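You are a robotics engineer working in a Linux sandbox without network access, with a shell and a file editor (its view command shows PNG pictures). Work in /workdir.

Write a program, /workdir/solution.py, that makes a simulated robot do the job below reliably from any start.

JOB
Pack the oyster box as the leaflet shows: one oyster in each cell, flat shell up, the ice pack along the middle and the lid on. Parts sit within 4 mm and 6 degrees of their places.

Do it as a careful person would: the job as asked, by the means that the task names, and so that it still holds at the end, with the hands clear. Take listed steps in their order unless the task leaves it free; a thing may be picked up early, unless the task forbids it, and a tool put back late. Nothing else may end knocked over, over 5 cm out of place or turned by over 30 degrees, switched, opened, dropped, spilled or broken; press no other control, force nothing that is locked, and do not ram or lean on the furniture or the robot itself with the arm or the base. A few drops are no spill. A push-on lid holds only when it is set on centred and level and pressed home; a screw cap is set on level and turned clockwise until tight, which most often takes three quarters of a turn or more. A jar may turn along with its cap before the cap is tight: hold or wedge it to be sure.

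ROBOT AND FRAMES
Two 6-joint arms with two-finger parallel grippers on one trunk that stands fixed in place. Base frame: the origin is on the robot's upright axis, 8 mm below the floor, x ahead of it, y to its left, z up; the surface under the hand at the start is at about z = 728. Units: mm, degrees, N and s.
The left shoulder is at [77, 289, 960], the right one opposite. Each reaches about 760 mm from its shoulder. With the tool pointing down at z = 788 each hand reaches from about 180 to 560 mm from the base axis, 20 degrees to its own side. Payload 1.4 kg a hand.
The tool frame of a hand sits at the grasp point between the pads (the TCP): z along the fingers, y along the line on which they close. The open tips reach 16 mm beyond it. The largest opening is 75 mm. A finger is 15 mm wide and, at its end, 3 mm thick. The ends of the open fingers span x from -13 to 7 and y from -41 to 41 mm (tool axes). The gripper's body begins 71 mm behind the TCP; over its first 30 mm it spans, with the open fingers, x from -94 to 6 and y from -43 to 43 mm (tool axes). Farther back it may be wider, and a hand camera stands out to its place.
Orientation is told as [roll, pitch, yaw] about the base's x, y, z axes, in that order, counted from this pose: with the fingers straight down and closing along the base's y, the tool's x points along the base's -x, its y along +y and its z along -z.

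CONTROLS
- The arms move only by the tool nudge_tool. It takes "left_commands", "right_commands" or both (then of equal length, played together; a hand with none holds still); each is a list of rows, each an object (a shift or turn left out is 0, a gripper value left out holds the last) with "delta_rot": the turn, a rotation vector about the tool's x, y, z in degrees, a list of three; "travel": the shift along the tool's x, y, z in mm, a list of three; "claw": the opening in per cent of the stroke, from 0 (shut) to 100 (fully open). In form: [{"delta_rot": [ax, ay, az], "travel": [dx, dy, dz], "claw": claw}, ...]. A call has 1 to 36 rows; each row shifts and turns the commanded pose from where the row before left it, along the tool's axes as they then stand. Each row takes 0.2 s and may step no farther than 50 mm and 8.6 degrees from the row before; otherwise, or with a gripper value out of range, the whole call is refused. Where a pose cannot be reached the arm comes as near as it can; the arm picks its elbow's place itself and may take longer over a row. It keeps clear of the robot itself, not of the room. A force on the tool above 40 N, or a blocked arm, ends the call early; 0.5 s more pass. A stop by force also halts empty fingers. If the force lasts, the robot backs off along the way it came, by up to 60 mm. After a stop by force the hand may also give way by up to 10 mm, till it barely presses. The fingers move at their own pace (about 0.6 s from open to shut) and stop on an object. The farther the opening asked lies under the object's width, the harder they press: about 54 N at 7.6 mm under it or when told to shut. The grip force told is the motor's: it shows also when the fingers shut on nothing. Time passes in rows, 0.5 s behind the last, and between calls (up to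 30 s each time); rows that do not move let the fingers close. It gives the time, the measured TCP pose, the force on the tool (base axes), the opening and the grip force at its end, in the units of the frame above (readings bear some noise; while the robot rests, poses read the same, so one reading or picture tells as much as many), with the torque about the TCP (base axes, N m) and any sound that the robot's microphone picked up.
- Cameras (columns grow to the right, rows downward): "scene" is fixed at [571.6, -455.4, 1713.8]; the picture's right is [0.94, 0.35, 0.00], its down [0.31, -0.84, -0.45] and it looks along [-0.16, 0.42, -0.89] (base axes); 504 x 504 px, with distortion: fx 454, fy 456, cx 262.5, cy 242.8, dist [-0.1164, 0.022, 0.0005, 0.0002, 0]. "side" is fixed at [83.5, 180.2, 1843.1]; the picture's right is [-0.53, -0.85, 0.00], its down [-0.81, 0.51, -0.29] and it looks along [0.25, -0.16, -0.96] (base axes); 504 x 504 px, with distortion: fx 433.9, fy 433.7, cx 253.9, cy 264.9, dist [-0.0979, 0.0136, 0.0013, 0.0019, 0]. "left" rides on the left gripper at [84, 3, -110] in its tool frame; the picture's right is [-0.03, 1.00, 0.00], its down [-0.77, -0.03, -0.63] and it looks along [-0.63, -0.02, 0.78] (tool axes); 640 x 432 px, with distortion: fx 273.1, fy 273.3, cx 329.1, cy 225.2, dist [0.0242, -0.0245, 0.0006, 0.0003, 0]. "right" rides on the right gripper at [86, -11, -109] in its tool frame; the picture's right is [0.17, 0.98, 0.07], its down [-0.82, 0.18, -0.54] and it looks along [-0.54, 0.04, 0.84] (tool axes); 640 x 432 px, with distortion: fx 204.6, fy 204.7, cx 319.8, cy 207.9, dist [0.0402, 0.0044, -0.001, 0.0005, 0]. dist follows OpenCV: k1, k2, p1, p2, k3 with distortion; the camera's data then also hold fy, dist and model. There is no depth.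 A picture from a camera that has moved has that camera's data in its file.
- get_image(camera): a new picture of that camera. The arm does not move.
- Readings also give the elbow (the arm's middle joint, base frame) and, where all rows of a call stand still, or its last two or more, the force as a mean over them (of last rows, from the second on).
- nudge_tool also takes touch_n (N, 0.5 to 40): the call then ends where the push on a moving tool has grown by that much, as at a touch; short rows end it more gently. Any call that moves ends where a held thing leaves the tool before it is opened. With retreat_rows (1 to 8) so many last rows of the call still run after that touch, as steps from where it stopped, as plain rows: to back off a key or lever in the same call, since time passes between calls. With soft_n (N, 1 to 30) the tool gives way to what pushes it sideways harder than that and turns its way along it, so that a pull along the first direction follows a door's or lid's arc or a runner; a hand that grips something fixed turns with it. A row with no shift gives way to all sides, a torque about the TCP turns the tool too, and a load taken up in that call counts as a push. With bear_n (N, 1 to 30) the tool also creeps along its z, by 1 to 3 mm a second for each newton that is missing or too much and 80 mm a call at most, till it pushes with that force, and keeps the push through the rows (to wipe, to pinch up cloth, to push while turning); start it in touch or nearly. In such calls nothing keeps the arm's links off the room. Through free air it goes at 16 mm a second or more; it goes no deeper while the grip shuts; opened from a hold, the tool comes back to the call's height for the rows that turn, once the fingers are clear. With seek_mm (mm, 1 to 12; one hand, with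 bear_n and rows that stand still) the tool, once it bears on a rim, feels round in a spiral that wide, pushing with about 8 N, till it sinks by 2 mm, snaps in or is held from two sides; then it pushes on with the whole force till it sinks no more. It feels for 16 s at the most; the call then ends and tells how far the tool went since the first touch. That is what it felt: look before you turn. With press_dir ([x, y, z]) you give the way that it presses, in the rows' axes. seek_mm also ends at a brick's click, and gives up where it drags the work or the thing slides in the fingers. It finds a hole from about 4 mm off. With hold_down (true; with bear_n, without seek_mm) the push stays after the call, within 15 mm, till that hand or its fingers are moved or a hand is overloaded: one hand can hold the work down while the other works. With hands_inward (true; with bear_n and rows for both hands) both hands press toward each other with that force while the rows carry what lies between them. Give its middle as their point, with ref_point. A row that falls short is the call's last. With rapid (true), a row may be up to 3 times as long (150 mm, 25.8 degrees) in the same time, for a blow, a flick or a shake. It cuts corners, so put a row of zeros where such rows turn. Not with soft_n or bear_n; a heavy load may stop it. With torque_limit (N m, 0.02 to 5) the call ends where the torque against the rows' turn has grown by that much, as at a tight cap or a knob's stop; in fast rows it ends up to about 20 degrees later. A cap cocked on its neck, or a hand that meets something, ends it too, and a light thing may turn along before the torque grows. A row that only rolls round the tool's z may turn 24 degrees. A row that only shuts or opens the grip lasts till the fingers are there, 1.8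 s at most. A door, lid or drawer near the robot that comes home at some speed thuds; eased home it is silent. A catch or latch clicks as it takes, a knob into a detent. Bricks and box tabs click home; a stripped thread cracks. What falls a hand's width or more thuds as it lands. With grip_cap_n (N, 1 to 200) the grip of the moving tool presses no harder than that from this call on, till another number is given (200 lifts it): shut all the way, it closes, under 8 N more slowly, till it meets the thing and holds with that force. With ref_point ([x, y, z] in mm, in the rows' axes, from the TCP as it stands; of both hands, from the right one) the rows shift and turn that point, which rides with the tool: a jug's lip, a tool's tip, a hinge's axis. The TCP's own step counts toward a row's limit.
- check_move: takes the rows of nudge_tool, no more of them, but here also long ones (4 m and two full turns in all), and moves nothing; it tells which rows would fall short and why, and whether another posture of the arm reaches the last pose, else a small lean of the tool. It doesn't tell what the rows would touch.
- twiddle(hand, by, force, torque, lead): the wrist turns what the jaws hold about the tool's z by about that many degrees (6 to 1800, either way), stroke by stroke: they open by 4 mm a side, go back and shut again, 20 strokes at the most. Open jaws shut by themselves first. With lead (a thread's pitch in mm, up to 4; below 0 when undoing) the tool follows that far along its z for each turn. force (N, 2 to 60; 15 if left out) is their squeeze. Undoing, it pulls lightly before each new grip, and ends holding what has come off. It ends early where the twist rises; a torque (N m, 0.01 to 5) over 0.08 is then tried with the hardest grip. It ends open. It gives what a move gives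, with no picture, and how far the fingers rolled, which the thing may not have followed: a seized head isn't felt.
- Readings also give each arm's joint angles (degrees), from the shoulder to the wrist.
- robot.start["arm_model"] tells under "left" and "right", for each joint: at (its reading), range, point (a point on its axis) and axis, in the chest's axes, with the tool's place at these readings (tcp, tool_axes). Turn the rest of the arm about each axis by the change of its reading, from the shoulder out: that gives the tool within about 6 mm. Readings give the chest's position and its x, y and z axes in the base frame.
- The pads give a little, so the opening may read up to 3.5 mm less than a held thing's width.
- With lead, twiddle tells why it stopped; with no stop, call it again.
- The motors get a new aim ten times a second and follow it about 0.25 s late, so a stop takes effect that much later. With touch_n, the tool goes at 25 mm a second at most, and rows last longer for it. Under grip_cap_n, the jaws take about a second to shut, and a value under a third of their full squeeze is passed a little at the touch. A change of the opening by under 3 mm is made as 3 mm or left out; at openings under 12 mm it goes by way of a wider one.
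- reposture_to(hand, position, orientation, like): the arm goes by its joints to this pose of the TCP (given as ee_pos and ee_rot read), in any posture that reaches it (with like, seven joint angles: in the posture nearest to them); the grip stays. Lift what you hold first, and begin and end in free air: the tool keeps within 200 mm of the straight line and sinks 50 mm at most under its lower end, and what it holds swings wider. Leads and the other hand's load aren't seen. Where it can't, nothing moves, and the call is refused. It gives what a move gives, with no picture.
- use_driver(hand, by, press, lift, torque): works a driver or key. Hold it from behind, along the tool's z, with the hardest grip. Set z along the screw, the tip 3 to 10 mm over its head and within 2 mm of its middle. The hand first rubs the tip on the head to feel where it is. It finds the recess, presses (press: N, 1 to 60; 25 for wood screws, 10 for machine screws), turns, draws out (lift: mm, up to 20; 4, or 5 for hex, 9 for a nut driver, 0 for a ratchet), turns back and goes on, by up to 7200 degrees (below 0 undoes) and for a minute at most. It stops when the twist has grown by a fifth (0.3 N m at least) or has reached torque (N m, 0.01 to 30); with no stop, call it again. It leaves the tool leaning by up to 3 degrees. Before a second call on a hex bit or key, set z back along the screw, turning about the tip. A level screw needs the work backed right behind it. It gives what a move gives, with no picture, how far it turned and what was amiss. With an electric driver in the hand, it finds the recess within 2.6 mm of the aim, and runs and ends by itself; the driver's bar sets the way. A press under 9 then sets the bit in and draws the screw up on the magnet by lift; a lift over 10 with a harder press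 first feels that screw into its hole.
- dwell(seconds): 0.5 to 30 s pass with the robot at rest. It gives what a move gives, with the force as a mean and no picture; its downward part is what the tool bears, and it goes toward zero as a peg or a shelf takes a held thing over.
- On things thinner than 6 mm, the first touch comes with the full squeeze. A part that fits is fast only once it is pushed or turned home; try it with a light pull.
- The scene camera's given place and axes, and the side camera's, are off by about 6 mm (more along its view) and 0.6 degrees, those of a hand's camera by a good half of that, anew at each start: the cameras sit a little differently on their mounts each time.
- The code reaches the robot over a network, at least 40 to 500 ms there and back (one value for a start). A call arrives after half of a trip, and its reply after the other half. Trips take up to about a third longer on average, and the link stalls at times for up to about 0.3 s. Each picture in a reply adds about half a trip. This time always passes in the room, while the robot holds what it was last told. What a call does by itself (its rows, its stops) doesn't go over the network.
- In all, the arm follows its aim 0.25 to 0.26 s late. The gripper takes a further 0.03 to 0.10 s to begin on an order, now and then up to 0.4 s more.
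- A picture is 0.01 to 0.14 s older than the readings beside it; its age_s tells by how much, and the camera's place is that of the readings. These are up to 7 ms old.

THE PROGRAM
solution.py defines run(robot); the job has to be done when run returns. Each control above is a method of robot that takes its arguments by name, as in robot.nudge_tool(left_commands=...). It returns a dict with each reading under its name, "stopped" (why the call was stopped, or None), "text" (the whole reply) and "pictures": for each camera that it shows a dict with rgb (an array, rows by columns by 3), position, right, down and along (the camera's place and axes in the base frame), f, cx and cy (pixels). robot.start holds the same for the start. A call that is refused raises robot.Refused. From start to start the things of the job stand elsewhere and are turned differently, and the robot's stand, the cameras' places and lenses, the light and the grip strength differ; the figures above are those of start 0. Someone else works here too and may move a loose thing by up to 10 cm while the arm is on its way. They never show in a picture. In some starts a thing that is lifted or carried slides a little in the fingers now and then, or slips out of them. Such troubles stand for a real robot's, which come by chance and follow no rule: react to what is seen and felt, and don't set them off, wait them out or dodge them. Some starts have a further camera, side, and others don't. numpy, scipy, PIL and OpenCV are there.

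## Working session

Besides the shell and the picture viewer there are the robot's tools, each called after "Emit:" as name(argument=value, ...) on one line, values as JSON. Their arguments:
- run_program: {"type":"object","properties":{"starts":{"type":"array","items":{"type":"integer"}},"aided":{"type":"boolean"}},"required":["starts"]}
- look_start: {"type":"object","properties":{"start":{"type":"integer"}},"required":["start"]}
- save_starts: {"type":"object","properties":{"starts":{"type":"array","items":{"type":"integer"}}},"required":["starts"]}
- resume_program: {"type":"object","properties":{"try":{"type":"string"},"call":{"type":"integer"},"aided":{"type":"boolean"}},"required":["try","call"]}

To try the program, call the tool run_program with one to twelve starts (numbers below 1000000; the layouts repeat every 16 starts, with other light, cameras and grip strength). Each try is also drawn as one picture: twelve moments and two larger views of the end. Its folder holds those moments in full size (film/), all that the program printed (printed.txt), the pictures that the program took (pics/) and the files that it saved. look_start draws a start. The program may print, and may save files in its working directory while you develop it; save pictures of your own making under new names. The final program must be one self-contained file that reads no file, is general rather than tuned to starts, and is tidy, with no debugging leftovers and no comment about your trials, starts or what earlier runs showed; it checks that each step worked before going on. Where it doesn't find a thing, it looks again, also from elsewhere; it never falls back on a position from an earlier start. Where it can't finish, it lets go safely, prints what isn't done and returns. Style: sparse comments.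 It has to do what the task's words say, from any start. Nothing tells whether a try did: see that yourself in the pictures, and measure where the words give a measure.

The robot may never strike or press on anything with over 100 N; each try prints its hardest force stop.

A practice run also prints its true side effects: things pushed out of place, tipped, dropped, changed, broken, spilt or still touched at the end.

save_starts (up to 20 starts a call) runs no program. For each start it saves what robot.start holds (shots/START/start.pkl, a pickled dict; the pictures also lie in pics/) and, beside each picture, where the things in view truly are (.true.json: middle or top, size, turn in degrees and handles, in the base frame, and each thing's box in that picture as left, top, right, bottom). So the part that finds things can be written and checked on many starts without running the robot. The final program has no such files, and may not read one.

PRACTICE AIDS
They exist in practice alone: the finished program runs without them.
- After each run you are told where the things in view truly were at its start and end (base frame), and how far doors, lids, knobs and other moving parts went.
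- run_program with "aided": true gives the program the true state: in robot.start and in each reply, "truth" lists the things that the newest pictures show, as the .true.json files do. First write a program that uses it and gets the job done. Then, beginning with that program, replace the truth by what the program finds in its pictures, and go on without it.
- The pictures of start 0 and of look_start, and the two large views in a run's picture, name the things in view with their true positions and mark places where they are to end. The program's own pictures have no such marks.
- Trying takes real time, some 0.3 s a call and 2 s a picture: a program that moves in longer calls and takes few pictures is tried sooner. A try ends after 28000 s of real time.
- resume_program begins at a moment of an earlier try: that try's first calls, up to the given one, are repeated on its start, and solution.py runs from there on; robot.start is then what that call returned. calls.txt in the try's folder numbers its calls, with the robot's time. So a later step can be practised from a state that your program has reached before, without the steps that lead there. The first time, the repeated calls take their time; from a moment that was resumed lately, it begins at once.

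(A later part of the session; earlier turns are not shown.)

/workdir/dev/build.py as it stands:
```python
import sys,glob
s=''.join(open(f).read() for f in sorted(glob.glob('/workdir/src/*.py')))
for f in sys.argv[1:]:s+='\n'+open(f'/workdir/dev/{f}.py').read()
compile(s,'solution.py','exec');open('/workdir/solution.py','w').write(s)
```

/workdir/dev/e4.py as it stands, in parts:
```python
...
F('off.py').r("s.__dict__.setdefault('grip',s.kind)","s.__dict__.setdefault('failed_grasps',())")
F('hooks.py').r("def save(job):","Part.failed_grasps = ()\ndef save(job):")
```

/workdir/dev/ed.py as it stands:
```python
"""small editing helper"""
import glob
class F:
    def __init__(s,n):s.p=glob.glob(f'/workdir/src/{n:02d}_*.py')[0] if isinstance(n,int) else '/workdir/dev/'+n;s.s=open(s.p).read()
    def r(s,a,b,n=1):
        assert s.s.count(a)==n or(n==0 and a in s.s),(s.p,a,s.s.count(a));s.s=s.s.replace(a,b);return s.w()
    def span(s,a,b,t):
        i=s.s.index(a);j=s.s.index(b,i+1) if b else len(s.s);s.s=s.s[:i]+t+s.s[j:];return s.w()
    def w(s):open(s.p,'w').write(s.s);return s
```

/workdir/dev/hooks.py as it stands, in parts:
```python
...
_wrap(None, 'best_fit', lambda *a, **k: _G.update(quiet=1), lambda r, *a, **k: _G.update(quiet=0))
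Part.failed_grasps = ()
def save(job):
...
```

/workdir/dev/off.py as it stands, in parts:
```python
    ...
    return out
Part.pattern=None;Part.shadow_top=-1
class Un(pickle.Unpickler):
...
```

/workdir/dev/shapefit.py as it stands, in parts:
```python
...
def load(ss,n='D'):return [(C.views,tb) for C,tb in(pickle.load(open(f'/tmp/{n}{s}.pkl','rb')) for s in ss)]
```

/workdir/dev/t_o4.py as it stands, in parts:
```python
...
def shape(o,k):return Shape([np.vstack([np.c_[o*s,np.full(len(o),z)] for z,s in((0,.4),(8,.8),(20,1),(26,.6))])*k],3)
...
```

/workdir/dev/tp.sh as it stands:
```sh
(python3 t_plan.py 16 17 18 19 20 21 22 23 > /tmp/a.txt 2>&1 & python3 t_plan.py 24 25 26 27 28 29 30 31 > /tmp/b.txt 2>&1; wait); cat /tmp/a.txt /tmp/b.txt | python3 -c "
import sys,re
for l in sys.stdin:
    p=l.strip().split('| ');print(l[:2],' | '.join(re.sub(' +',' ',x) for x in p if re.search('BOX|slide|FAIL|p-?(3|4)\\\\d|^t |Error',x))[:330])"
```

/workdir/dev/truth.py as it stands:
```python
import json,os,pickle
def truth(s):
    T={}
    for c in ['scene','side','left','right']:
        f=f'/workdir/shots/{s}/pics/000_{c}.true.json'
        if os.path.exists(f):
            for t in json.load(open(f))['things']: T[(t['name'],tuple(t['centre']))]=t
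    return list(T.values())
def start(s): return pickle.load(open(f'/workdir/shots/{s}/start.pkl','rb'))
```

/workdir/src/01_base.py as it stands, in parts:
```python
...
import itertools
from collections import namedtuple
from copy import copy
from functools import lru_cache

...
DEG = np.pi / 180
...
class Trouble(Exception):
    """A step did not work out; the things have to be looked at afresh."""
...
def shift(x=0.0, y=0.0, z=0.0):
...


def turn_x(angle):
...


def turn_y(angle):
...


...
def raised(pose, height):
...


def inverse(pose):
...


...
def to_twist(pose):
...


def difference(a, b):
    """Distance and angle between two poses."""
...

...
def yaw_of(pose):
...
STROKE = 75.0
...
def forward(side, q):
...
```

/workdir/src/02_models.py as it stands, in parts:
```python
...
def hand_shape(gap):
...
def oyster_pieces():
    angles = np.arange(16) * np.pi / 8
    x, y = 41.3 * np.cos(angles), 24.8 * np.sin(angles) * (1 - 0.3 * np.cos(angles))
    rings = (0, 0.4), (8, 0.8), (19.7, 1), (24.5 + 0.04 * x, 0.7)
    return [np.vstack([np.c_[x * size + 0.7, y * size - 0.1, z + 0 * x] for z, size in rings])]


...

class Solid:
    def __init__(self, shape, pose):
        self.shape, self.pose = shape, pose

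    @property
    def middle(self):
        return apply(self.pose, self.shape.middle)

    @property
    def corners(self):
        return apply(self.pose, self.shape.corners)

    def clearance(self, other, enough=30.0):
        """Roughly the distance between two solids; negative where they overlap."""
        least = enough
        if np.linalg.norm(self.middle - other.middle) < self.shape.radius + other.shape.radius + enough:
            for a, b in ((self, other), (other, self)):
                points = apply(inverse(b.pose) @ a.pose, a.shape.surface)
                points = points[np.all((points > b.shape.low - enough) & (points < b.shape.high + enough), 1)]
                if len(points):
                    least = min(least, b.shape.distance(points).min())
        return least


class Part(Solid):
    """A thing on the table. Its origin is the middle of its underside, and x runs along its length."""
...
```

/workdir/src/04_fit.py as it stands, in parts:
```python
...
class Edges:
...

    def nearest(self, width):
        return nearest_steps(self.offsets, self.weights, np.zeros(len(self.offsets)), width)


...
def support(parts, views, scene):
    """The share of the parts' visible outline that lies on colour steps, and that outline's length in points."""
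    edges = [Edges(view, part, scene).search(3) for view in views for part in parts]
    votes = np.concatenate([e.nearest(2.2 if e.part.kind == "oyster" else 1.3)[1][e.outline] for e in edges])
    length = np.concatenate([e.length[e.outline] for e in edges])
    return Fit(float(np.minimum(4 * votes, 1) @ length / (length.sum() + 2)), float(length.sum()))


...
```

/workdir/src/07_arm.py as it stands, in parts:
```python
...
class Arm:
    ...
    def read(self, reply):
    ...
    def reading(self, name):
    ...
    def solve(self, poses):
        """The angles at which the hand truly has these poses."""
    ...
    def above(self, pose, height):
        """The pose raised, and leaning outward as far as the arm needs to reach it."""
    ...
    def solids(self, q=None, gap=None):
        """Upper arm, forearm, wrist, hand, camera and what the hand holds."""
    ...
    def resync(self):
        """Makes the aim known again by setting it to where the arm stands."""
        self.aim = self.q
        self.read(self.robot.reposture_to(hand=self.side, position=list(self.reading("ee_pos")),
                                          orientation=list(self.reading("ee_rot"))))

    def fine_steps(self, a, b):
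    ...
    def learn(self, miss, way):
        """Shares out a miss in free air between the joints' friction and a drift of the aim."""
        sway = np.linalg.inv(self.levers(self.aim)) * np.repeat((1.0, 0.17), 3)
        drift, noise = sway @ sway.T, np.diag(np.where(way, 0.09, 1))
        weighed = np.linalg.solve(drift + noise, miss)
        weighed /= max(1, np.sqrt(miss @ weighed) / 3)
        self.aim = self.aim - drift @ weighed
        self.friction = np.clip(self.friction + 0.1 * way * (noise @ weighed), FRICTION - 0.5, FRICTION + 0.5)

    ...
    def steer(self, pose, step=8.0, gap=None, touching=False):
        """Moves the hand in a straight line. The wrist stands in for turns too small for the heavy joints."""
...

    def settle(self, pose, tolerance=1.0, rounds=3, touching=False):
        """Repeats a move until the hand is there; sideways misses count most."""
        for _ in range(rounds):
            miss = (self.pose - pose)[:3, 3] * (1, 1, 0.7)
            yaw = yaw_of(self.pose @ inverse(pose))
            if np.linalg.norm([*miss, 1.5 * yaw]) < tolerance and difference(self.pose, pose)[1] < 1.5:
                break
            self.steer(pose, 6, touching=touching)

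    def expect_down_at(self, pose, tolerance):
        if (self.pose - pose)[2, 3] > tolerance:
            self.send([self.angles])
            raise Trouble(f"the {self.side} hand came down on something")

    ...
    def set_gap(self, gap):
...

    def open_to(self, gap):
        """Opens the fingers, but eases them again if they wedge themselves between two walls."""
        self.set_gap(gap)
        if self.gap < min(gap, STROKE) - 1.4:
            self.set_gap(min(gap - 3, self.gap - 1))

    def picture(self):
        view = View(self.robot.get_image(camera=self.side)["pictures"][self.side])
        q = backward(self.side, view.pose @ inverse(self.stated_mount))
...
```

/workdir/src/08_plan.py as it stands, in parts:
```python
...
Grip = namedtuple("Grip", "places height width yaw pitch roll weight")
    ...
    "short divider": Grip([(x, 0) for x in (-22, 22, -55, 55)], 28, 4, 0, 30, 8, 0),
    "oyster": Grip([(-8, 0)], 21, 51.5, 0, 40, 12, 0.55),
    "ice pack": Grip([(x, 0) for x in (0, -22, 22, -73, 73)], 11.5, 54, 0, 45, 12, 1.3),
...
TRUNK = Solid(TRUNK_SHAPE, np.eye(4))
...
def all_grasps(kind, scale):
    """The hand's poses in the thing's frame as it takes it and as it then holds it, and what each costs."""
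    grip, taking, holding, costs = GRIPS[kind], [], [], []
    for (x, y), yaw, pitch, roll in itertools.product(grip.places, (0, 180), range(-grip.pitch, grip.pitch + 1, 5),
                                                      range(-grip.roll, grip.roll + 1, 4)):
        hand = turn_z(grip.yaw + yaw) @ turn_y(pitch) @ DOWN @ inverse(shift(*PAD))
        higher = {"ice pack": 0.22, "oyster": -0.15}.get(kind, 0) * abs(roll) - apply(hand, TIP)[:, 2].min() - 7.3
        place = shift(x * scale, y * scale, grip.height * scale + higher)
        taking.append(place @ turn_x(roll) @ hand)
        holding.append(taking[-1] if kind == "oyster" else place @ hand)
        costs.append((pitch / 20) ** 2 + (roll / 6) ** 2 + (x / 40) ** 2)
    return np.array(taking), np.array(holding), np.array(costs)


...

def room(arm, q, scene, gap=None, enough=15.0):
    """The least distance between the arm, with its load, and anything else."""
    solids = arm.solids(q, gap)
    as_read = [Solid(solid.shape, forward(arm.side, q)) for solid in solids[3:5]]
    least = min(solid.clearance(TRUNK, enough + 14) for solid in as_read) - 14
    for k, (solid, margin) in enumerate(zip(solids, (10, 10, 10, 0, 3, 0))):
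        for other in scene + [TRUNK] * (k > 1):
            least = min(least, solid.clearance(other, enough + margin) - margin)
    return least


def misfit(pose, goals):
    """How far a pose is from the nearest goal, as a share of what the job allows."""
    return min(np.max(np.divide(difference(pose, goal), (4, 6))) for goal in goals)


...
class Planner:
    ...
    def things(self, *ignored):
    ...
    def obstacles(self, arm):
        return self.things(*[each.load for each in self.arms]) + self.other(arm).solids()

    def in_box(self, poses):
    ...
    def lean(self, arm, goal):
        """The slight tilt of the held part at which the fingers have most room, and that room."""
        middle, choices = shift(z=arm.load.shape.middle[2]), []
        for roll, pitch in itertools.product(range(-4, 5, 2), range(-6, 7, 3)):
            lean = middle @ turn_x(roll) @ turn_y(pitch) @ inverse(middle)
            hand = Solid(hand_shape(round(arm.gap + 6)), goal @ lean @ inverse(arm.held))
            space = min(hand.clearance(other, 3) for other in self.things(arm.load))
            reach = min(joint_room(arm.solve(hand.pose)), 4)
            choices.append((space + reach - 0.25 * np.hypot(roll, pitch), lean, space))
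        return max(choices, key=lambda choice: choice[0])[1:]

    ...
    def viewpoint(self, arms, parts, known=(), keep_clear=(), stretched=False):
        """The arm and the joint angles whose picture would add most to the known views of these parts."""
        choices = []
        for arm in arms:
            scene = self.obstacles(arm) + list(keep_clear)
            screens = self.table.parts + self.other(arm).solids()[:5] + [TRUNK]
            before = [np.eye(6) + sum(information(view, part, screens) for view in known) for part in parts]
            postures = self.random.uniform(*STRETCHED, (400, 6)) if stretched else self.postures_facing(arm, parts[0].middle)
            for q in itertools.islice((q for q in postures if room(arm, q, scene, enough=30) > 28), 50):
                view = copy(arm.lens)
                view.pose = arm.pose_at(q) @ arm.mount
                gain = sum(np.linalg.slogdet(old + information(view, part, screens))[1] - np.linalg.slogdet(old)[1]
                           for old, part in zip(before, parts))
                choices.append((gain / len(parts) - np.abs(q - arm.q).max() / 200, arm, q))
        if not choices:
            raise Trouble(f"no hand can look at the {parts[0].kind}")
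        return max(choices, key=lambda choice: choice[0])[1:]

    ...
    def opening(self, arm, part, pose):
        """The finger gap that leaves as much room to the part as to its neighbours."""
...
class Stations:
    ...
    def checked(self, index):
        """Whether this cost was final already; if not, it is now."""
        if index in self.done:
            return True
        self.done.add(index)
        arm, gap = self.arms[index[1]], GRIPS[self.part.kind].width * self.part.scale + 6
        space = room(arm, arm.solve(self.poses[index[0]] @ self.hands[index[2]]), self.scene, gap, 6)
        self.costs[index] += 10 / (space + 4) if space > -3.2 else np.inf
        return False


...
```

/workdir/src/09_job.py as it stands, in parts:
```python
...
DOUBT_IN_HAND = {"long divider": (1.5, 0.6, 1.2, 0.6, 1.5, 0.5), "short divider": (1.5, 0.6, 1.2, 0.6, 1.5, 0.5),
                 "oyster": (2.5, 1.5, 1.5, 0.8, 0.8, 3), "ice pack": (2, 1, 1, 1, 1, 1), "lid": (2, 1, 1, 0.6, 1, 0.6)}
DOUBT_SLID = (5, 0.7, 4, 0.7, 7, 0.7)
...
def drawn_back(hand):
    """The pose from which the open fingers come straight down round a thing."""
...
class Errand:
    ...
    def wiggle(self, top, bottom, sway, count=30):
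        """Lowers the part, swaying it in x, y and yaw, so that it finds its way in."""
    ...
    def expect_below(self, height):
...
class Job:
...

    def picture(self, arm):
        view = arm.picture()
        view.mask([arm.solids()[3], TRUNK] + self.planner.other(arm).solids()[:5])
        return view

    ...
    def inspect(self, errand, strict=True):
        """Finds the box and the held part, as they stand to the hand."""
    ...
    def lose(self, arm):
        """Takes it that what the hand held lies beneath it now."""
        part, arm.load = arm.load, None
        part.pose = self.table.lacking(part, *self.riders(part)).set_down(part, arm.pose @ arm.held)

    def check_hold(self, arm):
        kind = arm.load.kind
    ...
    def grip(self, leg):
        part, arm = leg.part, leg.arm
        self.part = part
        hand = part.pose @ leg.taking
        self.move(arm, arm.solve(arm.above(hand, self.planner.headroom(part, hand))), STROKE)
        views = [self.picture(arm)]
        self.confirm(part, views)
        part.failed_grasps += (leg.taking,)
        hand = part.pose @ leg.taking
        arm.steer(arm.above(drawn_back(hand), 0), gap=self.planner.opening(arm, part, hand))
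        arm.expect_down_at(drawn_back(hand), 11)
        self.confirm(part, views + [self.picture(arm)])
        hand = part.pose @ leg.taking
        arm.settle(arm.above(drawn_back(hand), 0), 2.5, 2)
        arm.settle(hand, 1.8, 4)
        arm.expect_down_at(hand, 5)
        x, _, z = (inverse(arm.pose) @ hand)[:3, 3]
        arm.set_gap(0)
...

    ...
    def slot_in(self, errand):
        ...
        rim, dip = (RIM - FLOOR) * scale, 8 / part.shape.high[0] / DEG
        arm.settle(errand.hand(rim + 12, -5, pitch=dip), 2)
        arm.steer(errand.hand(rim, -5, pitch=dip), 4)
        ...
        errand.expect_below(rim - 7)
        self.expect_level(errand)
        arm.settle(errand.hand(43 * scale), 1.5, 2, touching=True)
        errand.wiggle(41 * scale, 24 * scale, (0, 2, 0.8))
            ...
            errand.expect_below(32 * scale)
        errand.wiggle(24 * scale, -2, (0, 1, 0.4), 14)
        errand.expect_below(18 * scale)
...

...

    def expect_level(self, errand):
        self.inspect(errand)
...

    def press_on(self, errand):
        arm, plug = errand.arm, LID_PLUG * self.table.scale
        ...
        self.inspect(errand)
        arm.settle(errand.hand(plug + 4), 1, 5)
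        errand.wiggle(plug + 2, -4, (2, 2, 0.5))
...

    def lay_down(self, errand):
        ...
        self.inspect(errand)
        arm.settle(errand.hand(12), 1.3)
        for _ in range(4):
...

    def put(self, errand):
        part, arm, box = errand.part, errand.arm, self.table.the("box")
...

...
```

View /workdir/v/a.png

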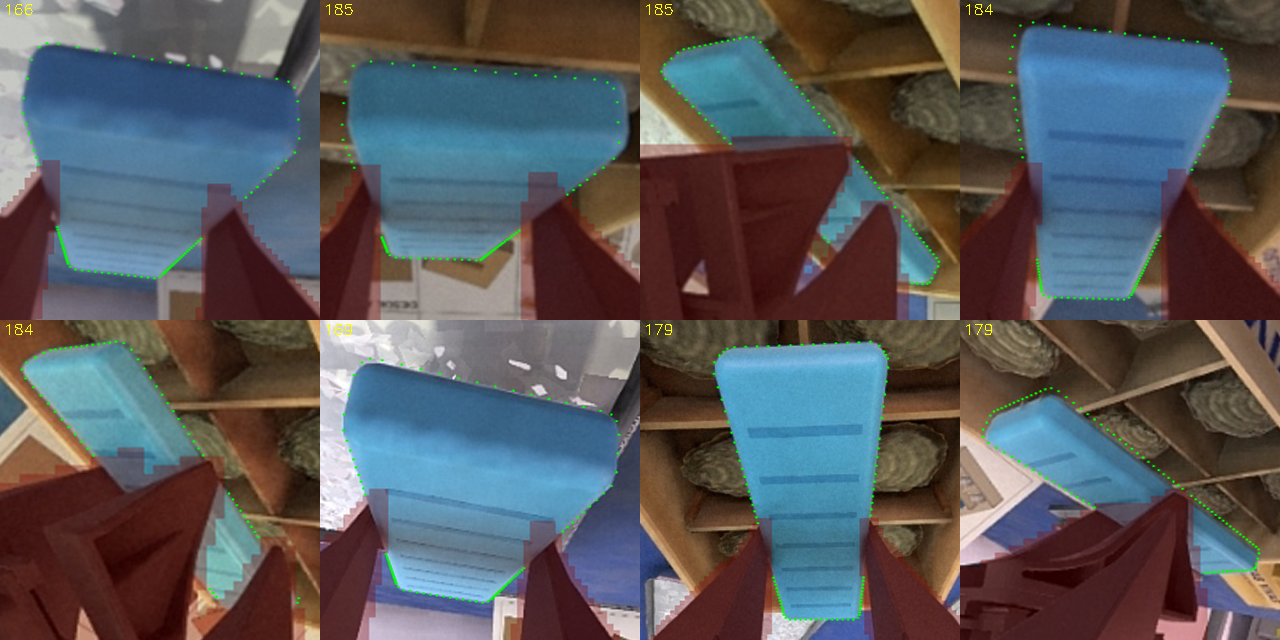

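```bash
cd /workdir/dev && export OMP_NUM_THREADS=1 OPENBLAS_NUM_THREADS=1 && cp -r ../src old/src_022 && cat > e5.py <<'EOF'
from ed import F
F(1).r("from collections import namedtuple\n","from collections import namedtuple\nfrom contextlib import suppress\n")
F(2).r("(24.5 + 0.04 * x, 0.7)","(25.6 + 0.025 * x, 0.7)")
F(2).r("""class Solid:
    def __init__(self, shape, pose):
        self.shape, self.pose = shape, pose
""","""class Solid:
    def __init__(self, shape, pose, berth=0.0):
        self.shape, self.pose, self.berth = shape, pose, berth
""")
F(4).r("""    votes = np.concatenate([e.nearest(2.2 if e.part.kind == "oyster" else 1.3)[1][e.outline] for e in edges])
""","""    votes = np.concatenate([e.nearest(e.leeway())[1][e.outline] for e in edges])
""")
F(4).r("""    def nearest(self, width):
""","""    def leeway(self):
        \"\"\"By how many pixels the true outline may miss that of the shape.\"\"\"
        millimetre = np.linalg.norm(self.slopes, axis=1, keepdims=True)
        return np.maximum(1.3, {"oyster": 2.2, "ice pack": 0.9 * millimetre}.get(self.part.kind, 0))

    def nearest(self, width):
""")
f=F(7)
f.r("""        self.read(self.robot.reposture_to(hand=self.side, position=list(self.reading("ee_pos")),
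                                          orientation=list(self.reading("ee_rot"))))
""","""        with suppress(self.robot.Refused):
            self.read(self.robot.reposture_to(hand=self.side, position=list(self.reading("ee_pos")),
                                              orientation=list(self.reading("ee_rot"))))
""")
f.r("np.repeat((1.0, 0.17), 3)","np.repeat((0.75, 0.1), 3)")
f.span("    def settle(self","    def expect_down_at",'''    def settle(self, pose, tolerance, rounds, touching=False):
        """Repeats a move until the hand is there, asking for a little less each time."""
        for tolerance in tolerance * 1.15 ** np.arange(rounds):
            miss = np.linalg.norm([*(self.pose - pose)[:3, 3], 1.5 * yaw_of(self.pose @ inverse(pose))])
            if miss < tolerance and difference(self.pose, pose)[1] < 1.5:
                break
            self.steer(pose, 6, touching=touching)

''')
f=F(8)
f.r('if kind == "oyster" else place @ hand','if kind in ("oyster", "ice pack") else place @ hand')
f.r('Grip([(-8, 0)], 21, 51.5','Grip([(-8, 0)], 21.8, 51.5')
f.span("def room(arm, q","def misfit",'''def room_to_trunk(arm, q, enough):
    """The robot keeps its hands well off its trunk, and goes by its readings in that."""
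    pose = forward(arm.side, q)
    return min(Solid(shape, pose).clearance(TRUNK, enough + 14) for shape in (hand_shape(STROKE), arm.camera_shape)) - 14


def room(arm, q, scene, gap=None, enough=15.0):
    """The least distance between the arm, with its load, and anything else."""
    least = room_to_trunk(arm, q, enough)
    for k, (solid, margin) in enumerate(zip(arm.solids(q, gap), (10, 10, 10, 0, 3, 0))):
        for other in scene + [TRUNK] * (k > 1):
            least = min(least, solid.clearance(other, enough + margin + other.berth) - margin - other.berth)
    return least


''')
f.r("""        return self.things(*[each.load for each in self.arms]) + self.other(arm).solids()
""","""        other_arm = [Solid(solid.shape, solid.pose, 15) for solid in self.other(arm).solids()]
        return self.things(*[each.load for each in self.arms]) + other_arm
""")
f.r("scene = self.obstacles(arm) + list(keep_clear)","scene = self.obstacles(arm) + [Solid(solid.shape, solid.pose, 15) for solid in keep_clear]")
f.r("""        space = room(arm, arm.solve(self.poses[index[0]] @ self.hands[index[2]]), self.scene, gap, 6)
""","""        hand = self.poses[index[0]] @ self.hands[index[2]]
        space = min(room(arm, arm.solve(hand), self.scene, gap, 6), room_to_trunk(arm, arm.solve(raised(hand, 35)), 6))
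""")
f=F(9)
f.r('"oyster": (2.5, 1.5, 1.5, 0.8, 0.8, 3), "ice pack": (2, 1, 1, 1, 1, 1)','"oyster": (2.5, 1.5, 1, 0.8, 0.8, 3), "ice pack": (2, 1, 1, 2, 1, 1)')
f.r("arm.settle(hand, 1.8, 4)","arm.settle(hand, 1.5, 7)")
f.r("arm.settle(arm.above(drawn_back(hand), 0), 2.5, 2)","arm.settle(arm.above(drawn_back(hand), 0), 2.8, 2)")
f.r("arm.settle(errand.hand(rim + 12, -5, pitch=dip), 2)","arm.settle(errand.hand(rim + 12, -5, pitch=dip), 2, 4)")
f.r("arm.settle(errand.hand(plug + 4), 1, 5)","arm.settle(errand.hand(plug + 4), 1, 6)")
f.r("""        part, arm.load = arm.load, None
        arm.open_to(self.planner.opening(arm, part, arm.pose))
        hand = arm.pose
""","""        part, arm.load, held = arm.load, None, arm.gap
        gap = self.planner.opening(arm, part, arm.pose)
        arm.open_to(gap)
        hand = arm.pose
        if arm.gap < held + 2:
            arm.steer(arm.above(hand, 5), touching=True)
            arm.open_to(gap)
""")
f.span("        self.expect_level(errand)\n        arm.settle(errand.hand(43","        errand.wiggle(24 * scale","""        if not self.hangs_level(errand):
            raise Trouble(f"one end of the {part.kind} caught on the rim")
        for sway in (0, 2, 0.8), (0, 3, 1.3), (0, 3.5, 1.8):
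            arm.settle(errand.hand(43 * scale), 1.7, 2, touching=True)
            errand.wiggle(41 * scale, 24 * scale, sway)
            if self.hangs_level(errand) and errand.height < 31 * scale:
                break
        else:
            raise Trouble(f"the {part.kind} does not find its slots")
""")
f.span("    def expect_level","    def press_on","""    def hangs_level(self, errand):
        self.inspect(errand)
        return abs(errand.part.pose[2, 0]) < 2.5 * DEG

""")
f.span("        arm.settle(errand.hand(12), 1.3)","    def put(self","""        offset = np.zeros(3)
        for tolerance in 1.2, 1.4, 1.6, 2, 2.4:
            arm.settle(errand.hand(10, *offset), 1.5, 3)
            arm.steer(errand.hand(-1.5, *offset), 3, touching=True)
            if errand.height > 2:
                arm.steer(errand.hand(-5, *offset), 3, touching=True)
            errand.expect_below(6)
            self.inspect(errand, strict=False)
            miss = to_twist(inverse(errand.goal) @ errand.part.pose)[[0, 1, 5]]
            if not errand.to_box or np.linalg.norm(miss * (1, 1, 0.5)) < tolerance:
                break
            offset = np.clip(offset - 0.5 * miss, -3, 3)

""")
F(7).span("    def open_to(self","    def picture",'''    def open_to(self, gap):
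        """Opens the fingers, but eases them if they wedge themselves between two walls."""
        self.set_gap(gap)
        if self.gap < min(gap, STROKE - 5) - 1.4:
            self.set_gap(gap + 3.1)
            self.set_gap(min(gap, self.gap))

''')
f=F(8)
f.r("""        middle, choices = shift(z=arm.load.shape.middle[2]), []
""","""        choices = []
""").r("lean = middle @ turn_x(roll) @ turn_y(pitch) @ inverse(middle)","lean = turn_x(roll) @ turn_y(pitch)")
F('off.py').r("Part.pattern=None;","Solid.berth=0;Part.pattern=None;")
F('hooks.py').r("Part.failed_grasps = ()","Part.failed_grasps = (); Solid.berth = 0")
EOF
python3 e5.py && cd .. && python3 dev/build.py hooks x_1 && cd dev && time bash tp.sh
```

```text
16 t 14
17 17 BOX left x0 p-5 r0 [-24. 24.] -16  | sh:slide lid x0 p0 r0 [-60. 12.] 0,slide block x79 p-15 r0 [-96. -24.] 0,L x-23 p-5 r0, | t 28
18 sh:slide lid x0 p0 r0 [-72. 0.] -8,slide block x74 p-20 r0 [-108. -36.] 0,L x22 p0 r0, | ic:slide ice pack x-72 p-45 r-4 [-144. -48.] 8,R x-22 p-20 r0, | t 68
19 ic:slide ice pack x22 p-35 r0 [-60. -48.] 0,L x0 p-30 r4, | t 18
20 sh:slide lid x0 p0 r0 [-36. 0.] 0,slide block x75 p-10 r0 [-48. -12.] 0,L x22 p5 r4, | oy:R x-8 p-30 r0, | ic:slide ice pack x73 p-40 r8 [-72. -96.] 16,R x22 p-40 r4, | t 41
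21 ic:slide ice pack x-21 p-45 r0 [-144. 96.] 8,L x0 p5 r0, | t 90
22 oy:R x-7 p-30 r4, | ic:R x-20 p-35 r0, | t 17
23 sh:slide block x79 p-15 r0 [-48. -48.] -8,L x23 p0 r0, | oy:R x-8 p-30 r0, | oy:L x-8 p-30 r-8, | ic:slide ice pack x-77 p-45 r0 [-60. -72.] -16,R x-23 p-35 r0,L x0 p-10 r0, | t 48
24 t 13
25 t 34
26 26 BOX left x0 p-10 r0 [-36. -12.] 0  | lo:slide block x70 p-25 r0 [-84. -48.] -16,L x0 p-10 r0, | oy:L x-7 p-30 r8, | t 38
27 27 BOX left x0 p-5 r0 [-36. -12.] -16  | lo:slide lid x0 p-5 r0 [-72. 108.] -24,slide block x76 p-40 r0 [-180. -48.] -24,L x0 p-5 r0, | oy:R x-8 p-30 r0, | ic:slide ice pack x-22 p15 r8 [ -60. -108.] 8,R x-22 p-15 r-4, | t 35
28 ic:R x-21 p-30 r-8, | t 37
29 t 66
30 sh:slide lid x0 p-5 r0 [-12. 12.] -8,slide block x77 p-10 r0 [-36. -24.] -8,L x23 p-25 r-4, | t 25
31 ic:R x21 p-35 r8, | t 77
real	5m24.952s
user	9m46.428s
sys	0m20.877s
```

```bash
cd /workdir && ls runs | tail -4 && grep -c "room_to_trunk\|hangs_level" solution.py && tail -16 solution.py
```

```text
022_start56
022_start57
022_start58
x022_start42
6
    return job

RESUME={}
def run(robot):
    key=round(robot.start['time_s'])
    job=begin(robot,RESUME.get(key))
    try:
        if key not in RESUME:job.persist(job.survey,3);job.attempt(job.draw_box_near,3)
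        elif len(RESUME[key])>2:job.recover()
        for step in STEPS:
            if step[0] in job.left_to_do:job.pack(*step)
    except Exception:P(_tb.format_exc())
    try:
        job.withdraw()
    except Exception:P(_tb.format_exc())
    L('END',job.left_to_do)
```

```bash
cd /workdir; ls; ls src dev runs | head -150; wc -l src/*.py solution.py
```

```text
dev
pics
runs
shots
solution.py
src
start0
v
dev:
al.py
ba.py
ba2.py
ba3.py
ba4.py
base.py
bt.py
build.py
cal_chk.py
dr.py
e1.py
e2.py
e3.py
e4.py
e5.py
ed.py
fo.py
fr.py
fr2.py
fr3.py
geo0.py
geo1.py
hooks.py
ip.py
kf.py
kf_data.py
kin.py
ld.py
ld2.py
ld3.py
ld4.py
ld5.py
lg.sh
mont.py
mv.py
mv2.py
off.py
old
oy1.py
oy2.py
oy3.py
oy4.py
pl.py
res.py
res2.py
rim.py
sc.py
shapefit.py
sl.py
sy.sh
t_all.py
t_box.py
t_cal.py
t_col.py
t_div.py
t_drop.py
t_far.py
t_find.py
t_find2.py
t_ice.py
t_lid.py
t_o3.py
t_o4.py
t_oy.py
t_oy2.py
t_pat.py
t_pat2.py
t_pat3.py
t_plan.py
t_plan2.py
t_rest.py
t_s.py
t_z.py
t_z2.py
top.py
tp.sh
tr.py
truth.py
x_1.py
x_2.py
x_3.py
x_fric.py
x_survey.py
zf.py

runs:
002_start6
004_start0
004_start4
004_start6
004_start8
005_start15
005_start9
006_start6
007_start16
007_start17
007_start18
007_start19
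007_start20
007_start21
007_start22
007_start23
008_start24
008_start25
008_start26
008_start27
008_start28
008_start29
008_start30
008_start31
009_start24
009_start26
010_start24
010_start27
011_start27
012_start32
012_start35
012_start40
012_start41
013_start40
014_start40
015_start32
015_start40
016_start32
016_start35
016_start40
016_start41
017_start33
017_start36
017_start37
017_start39
017_start43
017_start45
018_start38
018_start39
018_start42
018_start43
019_start38
019_start42
020_start38
020_start42
020_start43
020_start44
020_start46
020_start47
021_start44
021_start48
021_start49
   238 src/01_base.py
   136 src/02_models.py
    91 src/03_view.py
   217 src/04_fit.py
   121 src/05_calibrate.py
   246 src/06_search.py
   210 src/07_arm.py
   339 src/08_plan.py
   510 src/09_job.py
  2216 solution.py
  4324 total
```

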